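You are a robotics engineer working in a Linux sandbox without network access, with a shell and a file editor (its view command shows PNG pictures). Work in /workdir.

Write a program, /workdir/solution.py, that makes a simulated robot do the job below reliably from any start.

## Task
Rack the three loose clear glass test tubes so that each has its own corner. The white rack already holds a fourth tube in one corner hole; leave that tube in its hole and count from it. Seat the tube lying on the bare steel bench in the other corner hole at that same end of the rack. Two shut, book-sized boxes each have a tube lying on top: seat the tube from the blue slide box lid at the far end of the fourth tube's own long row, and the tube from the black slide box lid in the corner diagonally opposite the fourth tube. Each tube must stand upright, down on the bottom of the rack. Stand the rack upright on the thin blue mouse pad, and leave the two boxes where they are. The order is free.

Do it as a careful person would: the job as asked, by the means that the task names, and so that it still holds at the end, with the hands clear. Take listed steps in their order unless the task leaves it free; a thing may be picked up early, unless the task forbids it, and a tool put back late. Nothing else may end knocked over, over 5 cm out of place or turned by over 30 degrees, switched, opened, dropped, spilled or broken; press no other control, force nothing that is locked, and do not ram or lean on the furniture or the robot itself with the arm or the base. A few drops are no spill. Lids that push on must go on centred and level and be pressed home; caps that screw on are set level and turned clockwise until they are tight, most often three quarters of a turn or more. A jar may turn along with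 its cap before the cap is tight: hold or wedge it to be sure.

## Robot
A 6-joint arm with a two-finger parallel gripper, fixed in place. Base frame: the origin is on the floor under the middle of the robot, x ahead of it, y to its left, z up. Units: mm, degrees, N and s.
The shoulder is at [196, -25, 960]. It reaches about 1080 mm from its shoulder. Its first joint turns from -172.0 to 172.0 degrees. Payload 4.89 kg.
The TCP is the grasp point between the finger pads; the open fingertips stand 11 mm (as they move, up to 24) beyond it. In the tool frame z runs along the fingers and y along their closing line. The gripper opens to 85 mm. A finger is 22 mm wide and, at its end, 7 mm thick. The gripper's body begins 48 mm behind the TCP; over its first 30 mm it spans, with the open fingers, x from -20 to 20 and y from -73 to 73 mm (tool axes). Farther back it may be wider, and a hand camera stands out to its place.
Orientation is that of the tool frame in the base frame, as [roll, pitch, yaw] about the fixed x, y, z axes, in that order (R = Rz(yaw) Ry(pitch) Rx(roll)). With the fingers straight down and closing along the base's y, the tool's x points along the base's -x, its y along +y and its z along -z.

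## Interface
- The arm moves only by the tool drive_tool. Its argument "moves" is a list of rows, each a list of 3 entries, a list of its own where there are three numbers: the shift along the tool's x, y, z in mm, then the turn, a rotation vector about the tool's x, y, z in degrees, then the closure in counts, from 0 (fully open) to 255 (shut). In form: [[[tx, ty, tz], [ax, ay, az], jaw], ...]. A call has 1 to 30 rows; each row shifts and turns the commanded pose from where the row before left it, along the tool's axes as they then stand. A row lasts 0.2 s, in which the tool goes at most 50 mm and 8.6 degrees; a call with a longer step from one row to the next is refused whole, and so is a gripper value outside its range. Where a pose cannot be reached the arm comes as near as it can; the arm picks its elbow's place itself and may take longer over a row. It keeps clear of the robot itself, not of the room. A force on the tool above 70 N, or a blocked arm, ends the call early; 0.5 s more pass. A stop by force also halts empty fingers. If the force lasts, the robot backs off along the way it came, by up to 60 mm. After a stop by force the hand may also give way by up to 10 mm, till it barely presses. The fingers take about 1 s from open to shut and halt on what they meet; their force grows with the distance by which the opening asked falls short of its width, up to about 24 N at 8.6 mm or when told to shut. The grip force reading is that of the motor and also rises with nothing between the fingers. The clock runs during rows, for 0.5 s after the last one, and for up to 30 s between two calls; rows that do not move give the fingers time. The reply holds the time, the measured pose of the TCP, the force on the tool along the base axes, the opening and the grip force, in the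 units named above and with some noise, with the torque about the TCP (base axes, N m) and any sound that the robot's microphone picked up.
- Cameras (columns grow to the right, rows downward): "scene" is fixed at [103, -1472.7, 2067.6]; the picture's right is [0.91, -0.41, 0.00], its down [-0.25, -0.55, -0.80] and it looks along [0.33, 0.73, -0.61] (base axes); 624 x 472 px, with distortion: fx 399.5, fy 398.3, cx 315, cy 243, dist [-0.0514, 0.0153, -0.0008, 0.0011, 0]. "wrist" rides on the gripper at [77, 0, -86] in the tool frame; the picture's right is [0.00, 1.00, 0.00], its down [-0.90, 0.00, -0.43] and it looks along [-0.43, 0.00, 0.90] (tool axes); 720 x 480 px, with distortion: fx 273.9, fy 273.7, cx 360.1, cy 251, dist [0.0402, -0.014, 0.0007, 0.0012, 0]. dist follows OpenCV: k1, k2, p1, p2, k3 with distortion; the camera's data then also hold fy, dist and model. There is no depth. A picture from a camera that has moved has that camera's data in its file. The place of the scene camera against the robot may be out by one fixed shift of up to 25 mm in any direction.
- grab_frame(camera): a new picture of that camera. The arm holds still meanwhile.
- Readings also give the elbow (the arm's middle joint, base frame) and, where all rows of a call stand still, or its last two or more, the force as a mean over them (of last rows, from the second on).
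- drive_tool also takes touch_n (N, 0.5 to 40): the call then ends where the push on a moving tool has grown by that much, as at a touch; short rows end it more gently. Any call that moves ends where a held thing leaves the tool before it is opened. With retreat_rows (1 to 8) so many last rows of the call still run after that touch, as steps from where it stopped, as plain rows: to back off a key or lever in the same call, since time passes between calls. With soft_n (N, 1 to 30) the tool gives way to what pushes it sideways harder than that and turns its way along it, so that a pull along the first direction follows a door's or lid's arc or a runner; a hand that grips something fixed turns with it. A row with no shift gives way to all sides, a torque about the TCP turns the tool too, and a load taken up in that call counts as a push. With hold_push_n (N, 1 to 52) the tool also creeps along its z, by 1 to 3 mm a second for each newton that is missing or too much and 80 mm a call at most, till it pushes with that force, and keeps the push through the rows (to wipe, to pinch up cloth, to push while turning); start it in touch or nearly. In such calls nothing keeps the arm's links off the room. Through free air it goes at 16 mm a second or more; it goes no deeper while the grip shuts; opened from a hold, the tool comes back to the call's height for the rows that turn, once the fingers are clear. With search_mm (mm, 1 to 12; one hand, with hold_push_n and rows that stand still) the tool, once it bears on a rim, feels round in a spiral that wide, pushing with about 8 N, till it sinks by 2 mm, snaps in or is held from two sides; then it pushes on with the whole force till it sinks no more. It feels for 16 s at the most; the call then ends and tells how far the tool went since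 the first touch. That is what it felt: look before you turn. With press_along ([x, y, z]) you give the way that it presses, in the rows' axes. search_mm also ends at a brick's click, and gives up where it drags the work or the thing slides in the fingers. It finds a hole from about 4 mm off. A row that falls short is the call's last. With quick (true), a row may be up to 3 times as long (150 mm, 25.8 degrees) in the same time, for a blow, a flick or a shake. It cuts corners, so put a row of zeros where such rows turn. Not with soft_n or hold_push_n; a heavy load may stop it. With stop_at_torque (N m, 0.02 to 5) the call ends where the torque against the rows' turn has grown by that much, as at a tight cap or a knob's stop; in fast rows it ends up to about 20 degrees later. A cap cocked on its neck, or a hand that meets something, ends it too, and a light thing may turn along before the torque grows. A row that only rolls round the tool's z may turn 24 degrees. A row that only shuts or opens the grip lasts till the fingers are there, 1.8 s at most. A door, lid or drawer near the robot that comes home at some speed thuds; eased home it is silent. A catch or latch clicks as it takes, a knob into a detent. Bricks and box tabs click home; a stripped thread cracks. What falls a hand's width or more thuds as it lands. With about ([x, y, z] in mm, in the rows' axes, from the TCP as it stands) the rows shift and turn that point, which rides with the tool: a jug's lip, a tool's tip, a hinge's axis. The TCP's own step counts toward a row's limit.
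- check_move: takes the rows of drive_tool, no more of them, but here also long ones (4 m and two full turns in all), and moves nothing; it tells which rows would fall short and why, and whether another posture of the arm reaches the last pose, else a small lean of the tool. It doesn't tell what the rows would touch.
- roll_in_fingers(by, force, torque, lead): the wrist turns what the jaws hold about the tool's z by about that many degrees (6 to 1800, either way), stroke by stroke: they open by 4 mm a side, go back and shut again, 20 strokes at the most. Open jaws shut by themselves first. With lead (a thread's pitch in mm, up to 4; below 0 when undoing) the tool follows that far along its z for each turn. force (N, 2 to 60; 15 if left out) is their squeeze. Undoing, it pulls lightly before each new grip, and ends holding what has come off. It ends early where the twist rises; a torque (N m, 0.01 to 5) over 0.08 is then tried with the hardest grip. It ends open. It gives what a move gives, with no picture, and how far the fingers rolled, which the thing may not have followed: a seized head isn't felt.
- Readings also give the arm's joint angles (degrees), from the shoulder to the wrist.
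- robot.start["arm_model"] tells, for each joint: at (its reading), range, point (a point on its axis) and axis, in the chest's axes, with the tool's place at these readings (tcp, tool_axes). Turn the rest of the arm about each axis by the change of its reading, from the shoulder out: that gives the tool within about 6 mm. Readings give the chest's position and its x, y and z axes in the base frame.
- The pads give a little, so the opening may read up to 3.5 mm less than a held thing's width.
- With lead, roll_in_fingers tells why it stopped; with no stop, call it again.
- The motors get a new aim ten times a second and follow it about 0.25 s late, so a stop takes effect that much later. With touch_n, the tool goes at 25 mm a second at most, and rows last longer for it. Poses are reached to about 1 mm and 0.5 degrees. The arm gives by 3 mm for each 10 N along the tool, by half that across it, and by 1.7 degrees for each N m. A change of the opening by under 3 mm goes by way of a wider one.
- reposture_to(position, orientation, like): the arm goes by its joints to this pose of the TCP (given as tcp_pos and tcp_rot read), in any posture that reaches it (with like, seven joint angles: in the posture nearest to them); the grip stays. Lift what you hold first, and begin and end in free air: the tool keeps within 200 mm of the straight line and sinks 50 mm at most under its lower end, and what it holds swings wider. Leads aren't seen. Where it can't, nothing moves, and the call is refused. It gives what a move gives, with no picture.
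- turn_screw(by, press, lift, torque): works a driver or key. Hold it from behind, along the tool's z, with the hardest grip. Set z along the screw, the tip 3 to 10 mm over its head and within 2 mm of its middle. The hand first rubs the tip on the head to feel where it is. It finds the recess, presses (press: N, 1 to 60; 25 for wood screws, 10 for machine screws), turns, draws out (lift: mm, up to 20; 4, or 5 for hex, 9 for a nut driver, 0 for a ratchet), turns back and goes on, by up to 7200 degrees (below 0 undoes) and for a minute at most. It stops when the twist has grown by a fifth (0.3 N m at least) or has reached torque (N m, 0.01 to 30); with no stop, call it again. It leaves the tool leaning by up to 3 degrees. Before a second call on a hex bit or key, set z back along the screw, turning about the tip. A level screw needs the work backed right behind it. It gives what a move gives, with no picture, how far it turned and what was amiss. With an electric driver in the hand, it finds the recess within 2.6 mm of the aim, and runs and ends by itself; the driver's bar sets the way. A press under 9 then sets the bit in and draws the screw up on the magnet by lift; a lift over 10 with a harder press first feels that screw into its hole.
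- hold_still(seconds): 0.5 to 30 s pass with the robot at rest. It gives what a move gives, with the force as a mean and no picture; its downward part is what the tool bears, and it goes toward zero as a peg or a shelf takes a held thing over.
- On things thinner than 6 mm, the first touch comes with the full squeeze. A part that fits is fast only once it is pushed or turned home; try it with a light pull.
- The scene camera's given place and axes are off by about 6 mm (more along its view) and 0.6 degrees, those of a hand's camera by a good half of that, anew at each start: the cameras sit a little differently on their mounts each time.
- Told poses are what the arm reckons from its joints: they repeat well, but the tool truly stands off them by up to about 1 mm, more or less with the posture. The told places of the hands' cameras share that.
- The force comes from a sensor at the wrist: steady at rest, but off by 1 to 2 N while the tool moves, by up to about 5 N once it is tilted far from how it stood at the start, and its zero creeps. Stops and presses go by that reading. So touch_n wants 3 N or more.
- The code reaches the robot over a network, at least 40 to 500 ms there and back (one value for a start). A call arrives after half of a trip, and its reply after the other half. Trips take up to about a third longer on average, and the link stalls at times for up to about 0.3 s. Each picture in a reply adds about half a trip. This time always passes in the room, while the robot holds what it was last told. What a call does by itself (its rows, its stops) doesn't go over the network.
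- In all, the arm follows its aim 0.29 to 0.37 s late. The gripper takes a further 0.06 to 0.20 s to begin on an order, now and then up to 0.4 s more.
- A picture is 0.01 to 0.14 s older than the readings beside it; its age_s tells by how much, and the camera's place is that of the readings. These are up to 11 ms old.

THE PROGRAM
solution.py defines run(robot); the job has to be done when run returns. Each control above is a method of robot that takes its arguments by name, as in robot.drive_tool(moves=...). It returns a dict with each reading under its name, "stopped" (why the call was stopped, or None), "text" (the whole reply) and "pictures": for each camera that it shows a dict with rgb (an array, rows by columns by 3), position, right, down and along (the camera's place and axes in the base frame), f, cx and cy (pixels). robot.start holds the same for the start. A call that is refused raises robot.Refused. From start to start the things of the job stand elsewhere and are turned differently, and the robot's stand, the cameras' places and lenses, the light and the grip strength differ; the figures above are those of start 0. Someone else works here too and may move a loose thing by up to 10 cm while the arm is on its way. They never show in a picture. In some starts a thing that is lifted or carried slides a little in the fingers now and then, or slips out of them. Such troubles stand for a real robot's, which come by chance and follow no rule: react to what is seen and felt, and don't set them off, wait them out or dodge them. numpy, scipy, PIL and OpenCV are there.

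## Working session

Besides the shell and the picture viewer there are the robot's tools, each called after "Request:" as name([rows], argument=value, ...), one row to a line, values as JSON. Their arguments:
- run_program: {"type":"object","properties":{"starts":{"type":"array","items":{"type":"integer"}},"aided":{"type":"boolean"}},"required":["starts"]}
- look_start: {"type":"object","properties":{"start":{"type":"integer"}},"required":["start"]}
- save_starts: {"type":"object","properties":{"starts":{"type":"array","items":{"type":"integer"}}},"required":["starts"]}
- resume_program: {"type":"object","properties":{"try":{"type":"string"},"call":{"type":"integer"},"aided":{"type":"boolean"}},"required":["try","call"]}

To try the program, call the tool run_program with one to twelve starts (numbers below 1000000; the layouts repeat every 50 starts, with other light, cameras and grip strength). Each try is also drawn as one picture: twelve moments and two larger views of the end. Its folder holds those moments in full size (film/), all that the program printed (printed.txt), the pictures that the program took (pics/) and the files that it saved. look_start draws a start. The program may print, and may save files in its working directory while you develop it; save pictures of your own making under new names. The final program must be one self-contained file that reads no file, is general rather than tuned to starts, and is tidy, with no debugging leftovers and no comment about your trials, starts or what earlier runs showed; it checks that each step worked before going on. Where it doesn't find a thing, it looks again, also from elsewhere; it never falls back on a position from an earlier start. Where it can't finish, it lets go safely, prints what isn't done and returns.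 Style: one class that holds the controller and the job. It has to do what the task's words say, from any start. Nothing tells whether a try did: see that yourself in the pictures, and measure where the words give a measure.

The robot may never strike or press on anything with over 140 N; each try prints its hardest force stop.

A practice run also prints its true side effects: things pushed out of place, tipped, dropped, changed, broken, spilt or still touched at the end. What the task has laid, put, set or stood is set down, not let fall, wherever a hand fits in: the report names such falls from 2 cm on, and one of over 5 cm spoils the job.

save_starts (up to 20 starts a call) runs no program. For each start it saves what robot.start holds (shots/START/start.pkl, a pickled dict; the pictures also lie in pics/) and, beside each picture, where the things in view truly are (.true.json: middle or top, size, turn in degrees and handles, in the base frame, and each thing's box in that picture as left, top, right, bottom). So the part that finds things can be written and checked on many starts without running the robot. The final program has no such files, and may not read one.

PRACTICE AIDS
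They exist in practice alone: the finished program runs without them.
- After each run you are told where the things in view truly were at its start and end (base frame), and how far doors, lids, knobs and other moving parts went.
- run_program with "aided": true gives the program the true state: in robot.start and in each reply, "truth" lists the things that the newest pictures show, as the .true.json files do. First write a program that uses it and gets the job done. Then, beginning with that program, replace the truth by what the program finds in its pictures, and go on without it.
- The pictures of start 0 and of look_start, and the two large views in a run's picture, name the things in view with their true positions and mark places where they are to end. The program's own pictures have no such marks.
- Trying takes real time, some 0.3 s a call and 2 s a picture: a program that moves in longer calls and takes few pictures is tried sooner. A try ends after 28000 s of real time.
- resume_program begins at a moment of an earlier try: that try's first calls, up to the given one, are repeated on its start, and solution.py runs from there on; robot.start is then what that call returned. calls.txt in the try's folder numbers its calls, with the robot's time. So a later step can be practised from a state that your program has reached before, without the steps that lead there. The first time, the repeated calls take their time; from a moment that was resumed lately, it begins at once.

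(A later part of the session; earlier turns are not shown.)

Request:
run_program(starts=[40,41,42,43,44,45,46,47,48,49], aided=false)

```text
start 40: the program ran to its end; ended at 496 s after 229 calls; force stops 0; side effects: none; picture: runs/022_start40/film.png
truly, at the start (base frame, mm): test tube middle [506.0, -333.0, 858.0], turned 14.0 degrees; rack top [437.0, -631.0, 854.0], turned 170.0 degrees; tube stand middle [1494.0, 97.0, 1210.0], turned -143.0 degrees; test tube middle [798.0, -191.0, 893.0], turned 41.0 degrees; rack top [294.0, -572.0, 854.0], turned 170.0 degrees; test tube middle [202.0, -765.0, 893.0], turned 178.0 degrees; rack top [289.0, -604.0, 854.0], turned 170.0 degrees; test tube rack middle [366.0, -602.0, 887.0], turned 170.0 degrees; mouse pad middle [664.0, -441.0, 851.0], turned -130.0 degrees; slide box lid middle [198.0, -764.0, 881.0], turned -45.0 degrees; slide box middle [198.0, -764.0, 864.0], turned -45.0 degrees; test tube middle [447.0, -595.0, 929.0], turned 58.0 degrees
truly, at the end (base frame, mm): test tube middle [590.0, -478.0, 932.0], turned -42.0 degrees; rack top [588.0, -477.0, 857.0], turned 50.0 degrees; tube stand middle [1494.0, 97.0, 1210.0], turned -143.0 degrees; test tube middle [711.0, -387.0, 931.0], turned -69.0 degrees; test tube middle [684.0, -358.0, 932.0], turned -14.0 degrees; rack top [685.0, -361.0, 857.0], turned 50.0 degrees; test tube rack middle [649.0, -429.0, 890.0], turned 50.0 degrees; mouse pad middle [664.0, -441.0, 851.0], turned -130.0 degrees; test tube middle [614.0, -503.0, 932.0], turned -62.0 degrees; monitor dimmer button middle [794.0, -619.0, 1025.0], slid to -0.0 (shut 0.0, open 1.0); slide box lid middle [799.0, -205.0, 881.0], turned -135.0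 degrees; sample cup middle [552.0, -665.0, 868.0], turned -138.0 degrees
truly, parts that move: monitor brighter button slides from 0 (shut) to 1 (open) mm: -0 at the start, -0 to -0 on the way, -0 at the end; monitor dimmer button slides from 0 (shut) to 1 (open) mm: -0 at the start, -0 to -0 on the way, -0 at the end; monitor auto adjust button slides from 0 (shut) to 1 (open) mm: -0 at the start, -0 to -0 on the way, -0 at the end; monitor menu button slides from 0 (shut) to 1 (open) mm: -0 at the start, -0 to -0 on the way, -0 at the end; monitor power button slides from 0 (shut) to 1 (open) mm: -0 at the start, -0 to -0 on the way, -0 at the end; monitor screen turns from -5 (shut) to 21 (open) degrees: 9 at the start, 9 to 9 on the way, 9 at the end; lift clamp knob turns from 0 (shut) to 90 (open) degrees: 0 at the start, 0 to 0 on the way, 0 at the end; sample lift slides from 0 (shut) to 35 (open) mm: -0 at the start, -0 to -0 on the way, -0 at the end
Done: the rack is on the pad, a tube in each corner.

start 41: the program ran to its end; ended at 543 s after 215 calls; force stops 0; side effects: none; picture: runs/022_start41/film.png
truly, at the start (base frame, mm): test tube middle [521.0, -382.0, 858.0], turned -146.0 degrees; rack top [476.0, -639.0, 854.0], turned 140.0 degrees; tube stand middle [1526.0, 101.0, 1210.0], turned -111.0 degrees; test tube middle [853.0, -242.0, 892.0], turned 47.0 degrees; rack top [381.0, -518.0, 854.0], turned 140.0 degrees; test tube middle [215.0, -757.0, 893.0], turned 142.0 degrees; rack top [361.0, -542.0, 854.0], turned 140.0 degrees; test tube rack middle [429.0, -578.0, 887.0], turned 140.0 degrees; mouse pad middle [786.0, -534.0, 851.0], turned 137.0 degrees; slide box lid middle [269.0, -764.0, 881.0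], turned -45.0 degrees; slide box middle [269.0, -764.0, 864.0], turned -45.0 degrees
truly, at the end (base frame, mm): test tube middle [702.0, -563.0, 931.0], turned 165.0 degrees; rack top [708.0, -564.0, 857.0], turned 47.0 degrees; tube stand middle [1526.0, 101.0, 1210.0], turned -111.0 degrees; test tube middle [832.0, -473.0, 932.0], turned 111.0 degrees; rack top [834.0, -476.0, 857.0], turned 47.0 degrees; test tube middle [808.0, -449.0, 931.0], turned 133.0 degrees; rack top [811.0, -454.0, 857.0], turned 47.0 degrees; test tube rack middle [771.0, -520.0, 890.0], turned 47.0 degrees; mouse pad middle [786.0, -534.0, 851.0], turned 137.0 degrees; test tube middle [733.0, -592.0, 932.0], turned -65.0 degrees
truly, parts that move: monitor brighter button slides from 0 (shut) to 1 (open) mm: -0 at the start, -0 to -0 on the way, -0 at the end; monitor dimmer button slides from 0 (shut) to 1 (open) mm: -0 at the start, -0 to -0 on the way, -0 at the end; monitor power button slides from 0 (shut) to 1 (open) mm: -0 at the start, -0 to -0 on the way, -0 at the end; monitor screen turns from -5 (shut) to 21 (open) degrees: 9 at the start, 9 to 9 on the way, 9 at the end; monitor menu button slides from 0 (shut) to 1 (open) mm: -0 at the start, -0 to -0 on the way, -0 at the end; monitor auto adjust button slides from 0 (shut) to 1 (open) mm: -0 at the start, -0 to -0 on the way, -0 at the end; lift clamp knob turns from 0 (shut) to 90 (open) degrees: 0 at the start, 0 to 0 on the way, 0 at the end; sample lift slides from 0 (shut) to 35 (open) mm: -0 at the start, -0 to -0 on the way, -0 at the end
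Done: the rack is on the pad, a tube in each corner.

start 42: the program ran to its end; ended at 440 s after 211 calls; force stops 0; side effects: none; picture: runs/022_start42/film.png
truly, at the start (base frame, mm): test tube middle [523.0, -339.0, 858.0], turned -135.0 degrees; rack top [474.0, -572.0, 854.0], turned -176.0 degrees; tube stand middle [1447.0, 149.0, 1210.0], turned -130.0 degrees; test tube middle [822.0, -145.0, 893.0], turned 8.0 degrees; test tube middle [217.0, -713.0, 893.0], turned 157.0 degrees; rack top [323.0, -582.0, 854.0], turned -176.0 degrees; test tube rack middle [398.0, -561.0, 887.0], turned -176.0 degrees; mouse pad middle [648.0, -430.0, 851.0], turned 136.0 degrees; test tube middle [475.0, -535.0, 929.0], turned 72.0 degrees; slide box lid middle [198.0, -764.0, 881.0], turned -45.0 degrees; sample cup middle [481.0, -721.0, 868.0], turned -121.0 degrees; sample cup middle [552.0, -665.0, 868.0], turned -138.0 degrees; slide box middle [198.0, -764.0, 864.0], turned -45.0 degrees; sample cup middle [428.0, -795.0, 868.0], turned -144.0 degrees
truly, at the end (base frame, mm): test tube middle [568.0, -452.0, 931.0], turned 131.0 degrees; rack top [571.0, -458.0, 857.0], turned 46.0 degrees; tube stand middle [1447.0, 149.0, 1210.0], turned -130.0 degrees; test tube middle [698.0, -368.0, 932.0], turned 101.0 degrees; rack top [699.0, -372.0, 857.0], turned 46.0 degrees; test tube middle [672.0, -346.0, 931.0], turned 140.0 degrees; rack top [676.0, -350.0, 857.0], turned 46.0 degrees; test tube rack middle [635.0, -415.0, 890.0], turned 46.0 degrees; mouse pad middle [648.0, -430.0, 851.0], turned 136.0 degrees; test tube middle [599.0, -482.0, 932.0], turned -4.0 degrees; monitor power button middle [789.0, -611.0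, 965.0], slid to -0.0 (shut 0.0, open 1.0); sample cup middle [552.0, -665.0, 868.0], turned -138.0 degrees; bottle cap middle [644.0, -742.0, 957.0], turned -143.0 degrees
truly, parts that move: monitor brighter button slides from 0 (shut) to 1 (open) mm: -0 at the start, -0 to -0 on the way, -0 at the end; monitor dimmer button slides from 0 (shut) to 1 (open) mm: -0 at the start, -0 to -0 on the way, -0 at the end; monitor auto adjust button slides from 0 (shut) to 1 (open) mm: -0 at the start, -0 to -0 on the way, -0 at the end; monitor menu button slides from 0 (shut) to 1 (open) mm: -0 at the start, -0 to -0 on the way, -0 at the end; monitor power button slides from 0 (shut) to 1 (open) mm: -0 at the start, -0 to -0 on the way, -0 at the end; monitor screen turns from -5 (shut) to 21 (open) degrees: 9 at the start, 9 to 9 on the way, 9 at the end; lift clamp knob turns from 0 (shut) to 90 (open) degrees: 0 at the start, 0 to 0 on the way, 0 at the end; dial turns from 0 (shut) to 355 (open) degrees: 0 at the start, 0 to 0 on the way, 0 at the end
Done: the rack is on the pad, a tube in each corner.

start 43: the program ran to its end; ended at 462 s after 217 calls; force stops 0; side effects: none; picture: runs/022_start43/film.png
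truly, at the start (base frame, mm): test tube middle [556.0, -344.0, 858.0], turned 32.0 degrees; tube stand middle [1470.0, 83.0, 1210.0], turned -120.0 degrees; test tube middle [889.0, -197.0, 893.0], turned 147.0 degrees; rack top [510.0, -545.0, 854.0], turned 36.0 degrees; test tube middle [200.0, -762.0, 893.0], turned 92.0 degrees; rack top [491.0, -519.0, 854.0], turned 36.0 degrees; test tube rack middle [439.0, -576.0, 887.0], turned 36.0 degrees; mouse pad middle [699.0, -477.0, 851.0], turned -130.0 degrees; slide box lid middle [834.0, -240.0, 881.0], turned -135.0 degrees; slide box middle [834.0, -240.0, 864.0], turned -135.0 degrees
truly, at the end (base frame, mm): test tube middle [619.0, -506.0, 932.0], turned 124.0 degrees; rack top [623.0, -510.0, 857.0], turned 49.0 degrees; tube stand middle [1470.0, 83.0, 1210.0], turned -120.0 degrees; test tube middle [742.0, -414.0, 932.0], turned 154.0 degrees; rack top [745.0, -416.0, 857.0], turned 49.0 degrees; test tube middle [718.0, -390.0, 932.0], turned 107.0 degrees; rack top [721.0, -395.0, 857.0], turned 49.0 degrees; test tube rack middle [684.0, -463.0, 890.0], turned 49.0 degrees; mouse pad middle [699.0, -477.0, 851.0], turned -130.0 degrees; test tube middle [649.0, -537.0, 932.0], turned -63.0 degrees
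truly, parts that move: monitor screen turns from -5 (shut) to 21 (open) degrees: 9 at the start, 9 to 9 on the way, 9 at the end; monitor brighter button slides from 0 (shut) to 1 (open) mm: -0 at the start, -0 to -0 on the way, -0 at the end; monitor dimmer button slides from 0 (shut) to 1 (open) mm: -0 at the start, -0 to -0 on the way, -0 at the end; monitor auto adjust button slides from 0 (shut) to 1 (open) mm: -0 at the start, -0 to -0 on the way, -0 at the end; monitor power button slides from 0 (shut) to 1 (open) mm: -0 at the start, -0 to -0 on the way, -0 at the end; monitor menu button slides from 0 (shut) to 1 (open) mm: -0 at the start, -0 to -0 on the way, -0 at the end; lift clamp knob turns from 0 (shut) to 90 (open) degrees: 0 at the start, 0 to 0 on the way, 0 at the end; sample lift slides from 0 (shut) to 35 (open) mm: -0 at the start, -0 to -0 on the way, -0 at the end
Done: the rack is on the pad, a tube in each corner.

start 44: the program ran to its end; ended at 465 s after 209 calls; force stops 0; side effects: none; picture: runs/022_start44/film.png
truly, at the start (base frame, mm): test tube middle [523.0, -387.0, 858.0], turned -157.0 degrees; rack top [366.0, -704.0, 854.0], turned 46.0 degrees; tube stand middle [1525.0, 104.0, 1210.0], turned -135.0 degrees; test tube middle [816.0, -291.0, 893.0], turned -105.0 degrees; rack top [494.0, -617.0, 854.0], turned 46.0 degrees; test tube middle [250.0, -815.0, 893.0], turned 65.0 degrees; rack top [471.0, -595.0, 854.0], turned 46.0 degrees; test tube rack middle [430.0, -660.0, 887.0], turned 46.0 degrees; mouse pad middle [686.0, -488.0, 851.0], turned -134.0 degrees; test tube middle [391.0, -732.0, 929.0], turned -66.0 degrees; slide box lid middle [233.0, -799.0, 881.0], turned -45.0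 degrees; slide box middle [233.0, -799.0, 864.0], turned -45.0 degrees
truly, at the end (base frame, mm): test tube middle [611.0, -516.0, 932.0], turned 19.0 degrees; rack top [609.0, -518.0, 857.0], turned 46.0 degrees; tube stand middle [1525.0, 104.0, 1210.0], turned -135.0 degrees; test tube middle [735.0, -431.0, 932.0], turned -8.0 degrees; rack top [737.0, -432.0, 857.0], turned 46.0 degrees; test tube middle [708.0, -408.0, 931.0], turned 174.0 degrees; rack top [714.0, -410.0, 857.0], turned 46.0 degrees; test tube rack middle [673.0, -475.0, 890.0], turned 46.0 degrees; mouse pad middle [686.0, -488.0, 851.0], turned -134.0 degrees; test tube middle [633.0, -546.0, 931.0], turned -83.0 degrees
truly, parts that move: monitor menu button slides from 0 (shut) to 1 (open) mm: -0 at the start, -0 to -0 on the way, -0 at the end; monitor power button slides from 0 (shut) to 1 (open) mm: -0 at the start, -0 to -0 on the way, -0 at the end; monitor brighter button slides from 0 (shut) to 1 (open) mm: -0 at the start, -0 to -0 on the way, -0 at the end; monitor dimmer button slides from 0 (shut) to 1 (open) mm: -0 at the start, -0 to -0 on the way, -0 at the end; monitor auto adjust button slides from 0 (shut) to 1 (open) mm: -0 at the start, -0 to -0 on the way, -0 at the end; monitor screen turns from -5 (shut) to 21 (open) degrees: 9 at the start, 9 to 9 on the way, 9 at the end; dial turns from 0 (shut) to 355 (open) degrees: 0 at the start, 0 to 0 on the way, 0 at the end
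Done: the rack is on the pad, a tube in each corner.

start 45: the program ran to its end; ended at 519 s after 235 calls; force stops 0; side effects: none; picture: runs/022_start45/film.png
truly, at the start (base frame, mm): test tube middle [471.0, -402.0, 858.0], turned -131.0 degrees; rack top [353.0, -701.0, 854.0], turned 73.0 degrees; tube stand middle [1471.0, 13.0, 1210.0], turned -116.0 degrees; test tube middle [813.0, -271.0, 893.0], turned -110.0 degrees; rack top [429.0, -567.0, 854.0], turned 73.0 degrees; test tube middle [203.0, -873.0, 893.0], turned -6.0 degrees; rack top [398.0, -557.0, 854.0], turned 73.0 degrees; test tube rack middle [391.0, -634.0, 887.0], turned 73.0 degrees; mouse pad middle [628.0, -476.0, 851.0], turned -125.0 degrees; test tube middle [388.0, -716.0, 929.0], turned -39.0 degrees
truly, at the end (base frame, mm): test tube middle [560.0, -517.0, 932.0], turned -7.0 degrees; rack top [557.0, -518.0, 857.0], turned 55.0 degrees; tube stand middle [1471.0, 13.0, 1210.0], turned -116.0 degrees; test tube middle [674.0, -415.0, 932.0], turned -28.0 degrees; rack top [670.0, -413.0, 857.0], turned 55.0 degrees; test tube middle [645.0, -393.0, 932.0], turned 25.0 degrees; rack top [644.0, -395.0, 857.0], turned 55.0 degrees; test tube rack middle [614.0, -466.0, 890.0], turned 55.0 degrees; mouse pad middle [628.0, -476.0, 851.0], turned -125.0 degrees; test tube middle [586.0, -542.0, 932.0], turned -58.0 degrees; slide box lid middle [799.0, -276.0, 881.0], turned -135.0 degrees; slide box middle [799.0, -276.0, 864.0], turned -135.0 degrees; monitor brighter button middle [796.0, -691.0, 1041.0], slid to -0.0 (shut 0.0, open 1.0); monitor dimmer button middle [794.0, -690.0, 1025.0], slid to -0.0 (shut 0.0, open 1.0)
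truly, parts that move: monitor screen turns from -5 (shut) to 21 (open) degrees: 9 at the start, 9 to 9 on the way, 9 at the end; monitor dimmer button slides from 0 (shut) to 1 (open) mm: -0 at the start, -0 to -0 on the way, -0 at the end; monitor power button slides from 0 (shut) to 1 (open) mm: -0 at the start, -0 to -0 on the way, -0 at the end; monitor brighter button slides from 0 (shut) to 1 (open) mm: -0 at the start, -0 to -0 on the way, -0 at the end; monitor menu button slides from 0 (shut) to 1 (open) mm: -0 at the start, -0 to -0 on the way, -0 at the end; monitor auto adjust button slides from 0 (shut) to 1 (open) mm: -0 at the start, -0 to -0 on the way, -0 at the end; lift clamp knob turns from 0 (shut) to 90 (open) degrees: 0 at the start, 0 to 0 on the way, 0 at the end; sample lift slides from 0 (shut) to 35 (open) mm: -0 at the start, -0 to -0 on the way, -0 at the end
Done: the rack is on the pad, a tube in each corner.

start 46: the program ran to its end; ended at 525 s after 242 calls; force stops 0; side effects: none; picture: runs/022_start46/film.png
truly, at the start (base frame, mm): test tube middle [487.0, -451.0, 858.0], turned -138.0 degrees; rack top [398.0, -774.0, 854.0], turned 80.0 degrees; tube stand middle [1525.0, 34.0, 1210.0], turned -135.0 degrees; test tube middle [854.0, -344.0, 893.0], turned 40.0 degrees; rack top [456.0, -631.0, 854.0], turned 80.0 degrees; test tube middle [268.0, -844.0, 893.0], turned 168.0 degrees; rack top [425.0, -626.0, 854.0], turned 80.0 degrees; test tube rack middle [427.0, -703.0, 887.0], turned 80.0 degrees; mouse pad middle [649.0, -532.0, 851.0], turned 49.0 degrees
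truly, at the end (base frame, mm): test tube middle [569.0, -560.0, 932.0], turned 74.0 degrees; rack top [571.0, -565.0, 857.0], turned 49.0 degrees; tube stand middle [1525.0, 34.0, 1210.0], turned -135.0 degrees; test tube middle [691.0, -471.0, 932.0], turned 124.0 degrees; rack top [694.0, -472.0, 857.0], turned 49.0 degrees; test tube middle [668.0, -446.0, 932.0], turned 98.0 degrees; rack top [670.0, -451.0, 857.0], turned 49.0 degrees; test tube rack middle [633.0, -519.0, 890.0], turned 49.0 degrees; mouse pad middle [649.0, -532.0, 851.0], turned 49.0 degrees; test tube middle [597.0, -592.0, 932.0], turned -63.0 degrees; slide box lid middle [834.0, -311.0, 881.0], turned -135.0 degrees
truly, parts that move: monitor power button slides from 0 (shut) to 1 (open) mm: -0 at the start, -0 to -0 on the way, -0 at the end; monitor menu button slides from 0 (shut) to 1 (open) mm: -0 at the start, -0 to -0 on the way, -0 at the end; monitor auto adjust button slides from 0 (shut) to 1 (open) mm: -0 at the start, -0 to -0 on the way, -0 at the end; monitor dimmer button slides from 0 (shut) to 1 (open) mm: -0 at the start, -0 to -0 on the way, -0 at the end; monitor brighter button slides from 0 (shut) to 1 (open) mm: -0 at the start, -0 to -0 on the way, -0 at the end; monitor screen turns from -5 (shut) to 21 (open) degrees: 9 at the start, 9 to 9 on the way, 9 at the end; lift clamp knob turns from 0 (shut) to 90 (open) degrees: 0 at the start, 0 to 0 on the way, 0 at the end; sample lift slides from 0 (shut) to 35 (open) mm: -0 at the start, -0 to -0 on the way, -0 at the end
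Done: the rack is on the pad, a tube in each corner.

start 47: the program ran to its end; ended at 552 s after 243 calls; force stops 0; side effects: none; picture: runs/022_start47/film.png
truly, at the start (base frame, mm): test tube middle [591.0, -375.0, 858.0], turned -127.0 degrees; rack top [419.0, -715.0, 854.0], turned 94.0 degrees; tube stand middle [1423.0, 112.0, 1210.0], turned -128.0 degrees; test tube middle [865.0, -258.0, 893.0], turned -73.0 degrees; rack top [440.0, -562.0, 854.0], turned 94.0 degrees; test tube middle [231.0, -825.0, 892.0], turned 32.0 degrees; rack top [408.0, -564.0, 854.0], turned 94.0 degrees; test tube rack middle [429.0, -638.0, 887.0], turned 94.0 degrees; mouse pad middle [699.0, -477.0, 851.0], turned -130.0 degrees
truly, at the end (base frame, mm): test tube middle [620.0, -512.0, 932.0], turned -117.0 degrees; rack top [623.0, -511.0, 857.0], turned 50.0 degrees; tube stand middle [1423.0, 112.0, 1210.0], turned -128.0 degrees; test tube middle [750.0, -417.0, 932.0], turned -32.0 degrees; rack top [745.0, -416.0, 857.0], turned 50.0 degrees; test tube middle [714.0, -394.0, 931.0], turned -176.0 degrees; rack top [720.0, -396.0, 857.0], turned 50.0 degrees; test tube rack middle [684.0, -464.0, 890.0], turned 50.0 degrees; mouse pad middle [699.0, -477.0, 851.0], turned -130.0 degrees; test tube middle [650.0, -538.0, 932.0], turned -62.0 degrees
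truly, parts that move: monitor screen turns from -5 (shut) to 21 (open) degrees: 9 at the start, 9 to 9 on the way, 9 at the end; monitor brighter button slides from 0 (shut) to 1 (open) mm: -0 at the start, -0 to -0 on the way, -0 at the end; monitor dimmer button slides from 0 (shut) to 1 (open) mm: -0 at the start, -0 to -0 on the way, -0 at the end; monitor power button slides from 0 (shut) to 1 (open) mm: -0 at the start, -0 to -0 on the way, -0 at the end; monitor auto adjust button slides from 0 (shut) to 1 (open) mm: -0 at the start, -0 to -0 on the way, -0 at the end; monitor menu button slides from 0 (shut) to 1 (open) mm: -0 at the start, -0 to -0 on the way, -0 at the end; lift clamp knob turns from 0 (shut) to 90 (open) degrees: 0 at the start, 0 to 0 on the way, 0 at the end; dial turns from 0 (shut) to 355 (open) degrees: 0 at the start, 0 to 0 on the way, 0 at the end
Done: the rack is on the pad, a tube in each corner.

start 48: the program ran to its end; ended at 488 s after 214 calls; force stops 0; side effects: none; picture: runs/022_start48/film.png
truly, at the start (base frame, mm): test tube middle [565.0, -341.0, 858.0], turned 53.0 degrees; rack top [381.0, -718.0, 854.0], turned 47.0 degrees; tube stand middle [1525.0, 104.0, 1210.0], turned -135.0 degrees; test tube middle [816.0, -287.0, 892.0], turned 144.0 degrees; rack top [508.0, -630.0, 854.0], turned 47.0 degrees; test tube middle [265.0, -778.0, 892.0], turned -174.0 degrees; rack top [485.0, -608.0, 854.0], turned 47.0 degrees; test tube rack middle [445.0, -674.0, 887.0], turned 47.0 degrees; mouse pad middle [672.0, -454.0, 851.0], turned 45.0 degrees; test tube middle [406.0, -746.0, 929.0], turned -65.0 degrees; slide box lid middle [234.0, -799.0, 881.0], turned -45.0 degrees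; slide box middle [234.0, -799.0, 864.0], turned -45.0 degrees; sample cup middle [516.0, -757.0, 868.0], turned -121.0 degrees; sample cup middle [463.0, -831.0, 868.0], turned -144.0 degrees; sample cup middle [587.0, -700.0, 868.0], turned -138.0 degrees; small beaker middle [378.0, -923.0, 898.0], turned -141.0 degrees
truly, at the end (base frame, mm): test tube middle [590.0, -476.0, 931.0], turned 84.0 degrees; rack top [592.0, -482.0, 857.0], turned 46.0 degrees; tube stand middle [1525.0, 104.0, 1210.0], turned -135.0 degrees; test tube middle [725.0, -397.0, 931.0], turned -25.0 degrees; rack top [720.0, -396.0, 857.0], turned 46.0 degrees; test tube middle [693.0, -370.0, 932.0], turned 141.0 degrees; rack top [697.0, -374.0, 857.0], turned 46.0 degrees; test tube rack middle [656.0, -439.0, 890.0], turned 46.0 degrees; mouse pad middle [672.0, -454.0, 851.0], turned 45.0 degrees; test tube middle [616.0, -510.0, 932.0], turned -65.0 degrees; monitor brighter button middle [832.0, -656.0, 1041.0], slid to -0.0 (shut 0.0, open 1.0)
truly, parts that move: monitor dimmer button slides from 0 (shut) to 1 (open) mm: -0 at the start, -0 to -0 on the way, -0 at the end; monitor auto adjust button slides from 0 (shut) to 1 (open) mm: -0 at the start, -0 to -0 on the way, -0 at the end; monitor menu button slides from 0 (shut) to 1 (open) mm: -0 at the start, -0 to -0 on the way, -0 at the end; monitor power button slides from 0 (shut) to 1 (open) mm: -0 at the start, -0 to -0 on the way, -0 at the end; monitor brighter button slides from 0 (shut) to 1 (open) mm: -0 at the start, -0 to -0 on the way, -0 at the end; monitor screen turns from -5 (shut) to 21 (open) degrees: 9 at the start, 9 to 9 on the way, 9 at the end; lift clamp knob turns from 0 (shut) to 90 (open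) degrees: 0 at the start, 0 to 0 on the way, 0 at the end; dial turns from 0 (shut) to 355 (open) degrees: 0 at the start, 0 to 0 on the way, 0 at the end
Done: the rack is on the pad, a tube in each corner.

start 49: the program ran to its end; ended at 505 s after 234 calls; force stops 0; side effects: none; picture: runs/022_start49/film.png
truly, at the start (base frame, mm): test tube middle [504.0, -319.0, 858.0], turned -133.0 degrees; rack top [363.0, -650.0, 854.0], turned 42.0 degrees; tube stand middle [1304.0, 255.0, 1210.0], turned -144.0 degrees; test tube middle [815.0, -257.0, 893.0], turned -109.0 degrees; rack top [497.0, -574.0, 854.0], turned 42.0 degrees; test tube middle [199.0, -771.0, 893.0], turned 177.0 degrees; rack top [476.0, -550.0, 854.0], turned 42.0 degrees; test tube rack middle [430.0, -612.0, 887.0], turned 42.0 degrees; mouse pad middle [677.0, -510.0, 851.0], turned -45.0 degrees; test tube middle [385.0, -680.0, 929.0], turned -70.0 degrees
truly, at the end (base frame, mm): test tube middle [593.0, -539.0, 932.0], turned 166.0 degrees; rack top [599.0, -541.0, 857.0], turned 46.0 degrees; tube stand middle [1304.0, 255.0, 1210.0], turned -144.0 degrees; test tube middle [731.0, -455.0, 932.0], turned -29.0 degrees; rack top [726.0, -454.0, 857.0], turned 46.0 degrees; test tube middle [697.0, -430.0, 931.0], turned 167.0 degrees; rack top [703.0, -432.0, 857.0], turned 46.0 degrees; test tube rack middle [662.0, -498.0, 890.0], turned 46.0 degrees; mouse pad middle [677.0, -510.0, 851.0], turned -45.0 degrees; test tube middle [617.0, -564.0, 931.0], turned 158.0 degrees; sample cup middle [552.0, -665.0, 868.0], turned -138.0 degrees; bottle cap middle [644.0, -742.0, 957.0], turned -143.0 degrees; sample cup middle [481.0,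 -721.0, 868.0], turned -121.0 degrees
truly, parts that move: monitor auto adjust button slides from 0 (shut) to 1 (open) mm: -0 at the start, -0 to -0 on the way, -0 at the end; monitor menu button slides from 0 (shut) to 1 (open) mm: -0 at the start, -0 to -0 on the way, -0 at the end; monitor power button slides from 0 (shut) to 1 (open) mm: -0 at the start, -0 to -0 on the way, -0 at the end; monitor screen turns from -5 (shut) to 21 (open) degrees: 9 at the start, 9 to 9 on the way, 9 at the end; monitor brighter button slides from 0 (shut) to 1 (open) mm: -0 at the start, -0 to -0 on the way, -0 at the end; monitor dimmer button slides from 0 (shut) to 1 (open) mm: -0 at the start, -0 to -0 on the way, -0 at the end; dial turns from 0 (shut) to 355 (open) degrees: 0 at the start, 0 to 0 on the way, 0 at the end
Done: the rack is on the pad, a tube in each corner.
```

```bash
cd /workdir && cmp solution.py keep/final_v2.py && cmp solution.py runs/022_start49/solution.py && cat > dev/verify.py <<'EOF'
import numpy as np
# start: bench, blue, black, fourth (x,y,z); rack (x,y,z,yaw); pad (x,y,yaw)
D={40:([590,-478,932],[711,-387,931],[684,-358,932],[614,-503,932],[649,-429,890,50],[664,-441,-130]),
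41:([702,-563,931],[832,-473,932],[808,-449,931],[733,-592,932],[771,-520,890,47],[786,-534,137]),
42:([568,-452,931],[698,-368,932],[672,-346,931],[599,-482,932],[635,-415,890,46],[648,-430,136]),
43:([619,-506,932],[742,-414,932],[718,-390,932],[649,-537,932],[684,-463,890,49],[699,-477,-130]),
44:([611,-516,932],[735,-431,932],[708,-408,931],[633,-546,931],[673,-475,890,46],[686,-488,-134]),
45:([560,-517,932],[674,-415,932],[645,-393,932],[586,-542,932],[614,-466,890,55],[628,-476,-125]),
46:([569,-560,932],[691,-471,932],[668,-446,932],[597,-592,932],[633,-519,890,49],[649,-532,49]),
47:([620,-512,932],[750,-417,932],[714,-394,931],[650,-538,932],[684,-464,890,50],[699,-477,-130]),
48:([590,-476,931],[725,-397,931],[693,-370,932],[616,-510,932],[656,-439,890,46],[672,-454,45]),
49:([593,-539,932],[731,-455,932],[697,-430,931],[617,-564,931],[662,-498,890,46],[677,-510,-45])}
def R(a): c,s=np.cos(np.radians(a)),np.sin(np.radians(a));return np.array([[c,-s],[s,c]])
for n,(*T,r,p) in D.items():
    L=[(np.array(t[:2])-r[:2])@R(r[3]) for t in T];e,w=np.sign(L[3])
    want=np.array([(e,-w),(-e,w),(-e,-w),(e,w)])*[75.75,16.1]
    off=np.linalg.norm(L-want,axis=1)
    feet=np.array([r[:2]+R(r[3])@[96*i,34*j] for i in(-1,1) for j in(-1,1)])
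    m=([128,107]-np.abs((feet-p[:2])@R(p[2]))).min()
    print(n,'off own corner hole',off.round(1),'foot over rack floor',[t[2]-75-856.5 for t in T],'pad margin',round(m))
EOF
python3 dev/verify.py; python3 - <<'EOF'
import cv2,numpy as np
ims=[cv2.imread(f'/workdir/runs/022_start{s}/film.png')[600:,660:1260] for s in range(40,50)]
ims=[cv2.resize(i,(480,320),interpolation=cv2.INTER_AREA) for i in ims]+[np.zeros((320,480,3),np.uint8)]*2
cv2.imwrite('/workdir/dev/a.png',np.vstack([np.hstack(ims[i:i+3]) for i in range(0,12,3)]))
import glob
ims=[cv2.imread(sorted(glob.glob(f'/workdir/runs/022_start{s}/pics/*_wrist.png'))[-1])[20:340,120:600] for s in range(40,50)]+[np.zeros((320,480,3),np.uint8)]*2
cv2.imwrite('/workdir/dev/b.png',np.vstack([np.hstack(ims[i:i+3]) for i in range(0,12,3)]))
EOF
for s in $(seq 40 49); do echo $s $(wc -l < runs/022_start$s/calls.txt) $(grep -c grab runs/022_start$s/calls.txt) $(cat runs/022_start$s/printed.txt); done
```

```text
40 off own corner hole [2.4 5.8 3.  5.8] foot over rack floor [0.5, -0.5, 0.5, 0.5] pad margin 32
41 off own corner hole [5.7 3.5 5.4 5.9] foot over rack floor [-0.5, 0.5, -0.5, 0.5] pad margin 11
42 off own corner hole [6.9 3.9 5.2 5.2] foot over rack floor [-0.5, 0.5, -0.5, 0.5] pad margin 9
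43 off own corner hole [4.8 4.5 6.4 6.8] foot over rack floor [0.5, 0.5, 0.5, 0.5] pad margin 30
44 off own corner hole [3.2 2.3 6.2 5.4] foot over rack floor [0.5, 0.5, -0.5, -0.5] pad margin 32
45 off own corner hole [3.2 3.8 1.9 5.2] foot over rack floor [0.5, 0.5, 0.5, 0.5] pad margin 32
46 off own corner hole [6.  4.1 5.9 5.5] foot over rack floor [0.5, 0.5, 0.5, 0.5] pad margin 31
47 off own corner hole [3.  5.  6.6 6.1] foot over rack floor [0.5, 0.5, -0.5, 0.5] pad margin 32
48 off own corner hole [6.6 5.  5.2 5.4] foot over rack floor [-0.5, -0.5, 0.5, 0.5] pad margin 31
49 off own corner hole [5.3 4.8 6.5 4. ] foot over rack floor [0.5, 0.5, -0.5, -0.5] pad margin 8
40 229 44 Done: the rack is on the pad, a tube in each corner.
41 215 39 Done: the rack is on the pad, a tube in each corner.
42 211 38 Done: the rack is on the pad, a tube in each corner.
43 217 39 Done: the rack is on the pad, a tube in each corner.
44 209 38 Done: the rack is on the pad, a tube in each corner.
45 235 41 Done: the rack is on the pad, a tube in each corner.
46 242 42 Done: the rack is on the pad, a tube in each corner.
47 243 43 Done: the rack is on the pad, a tube in each corner.
48 214 38 Done: the rack is on the pad, a tube in each corner.
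49 234 40 Done: the rack is on the pad, a tube in each corner.
```

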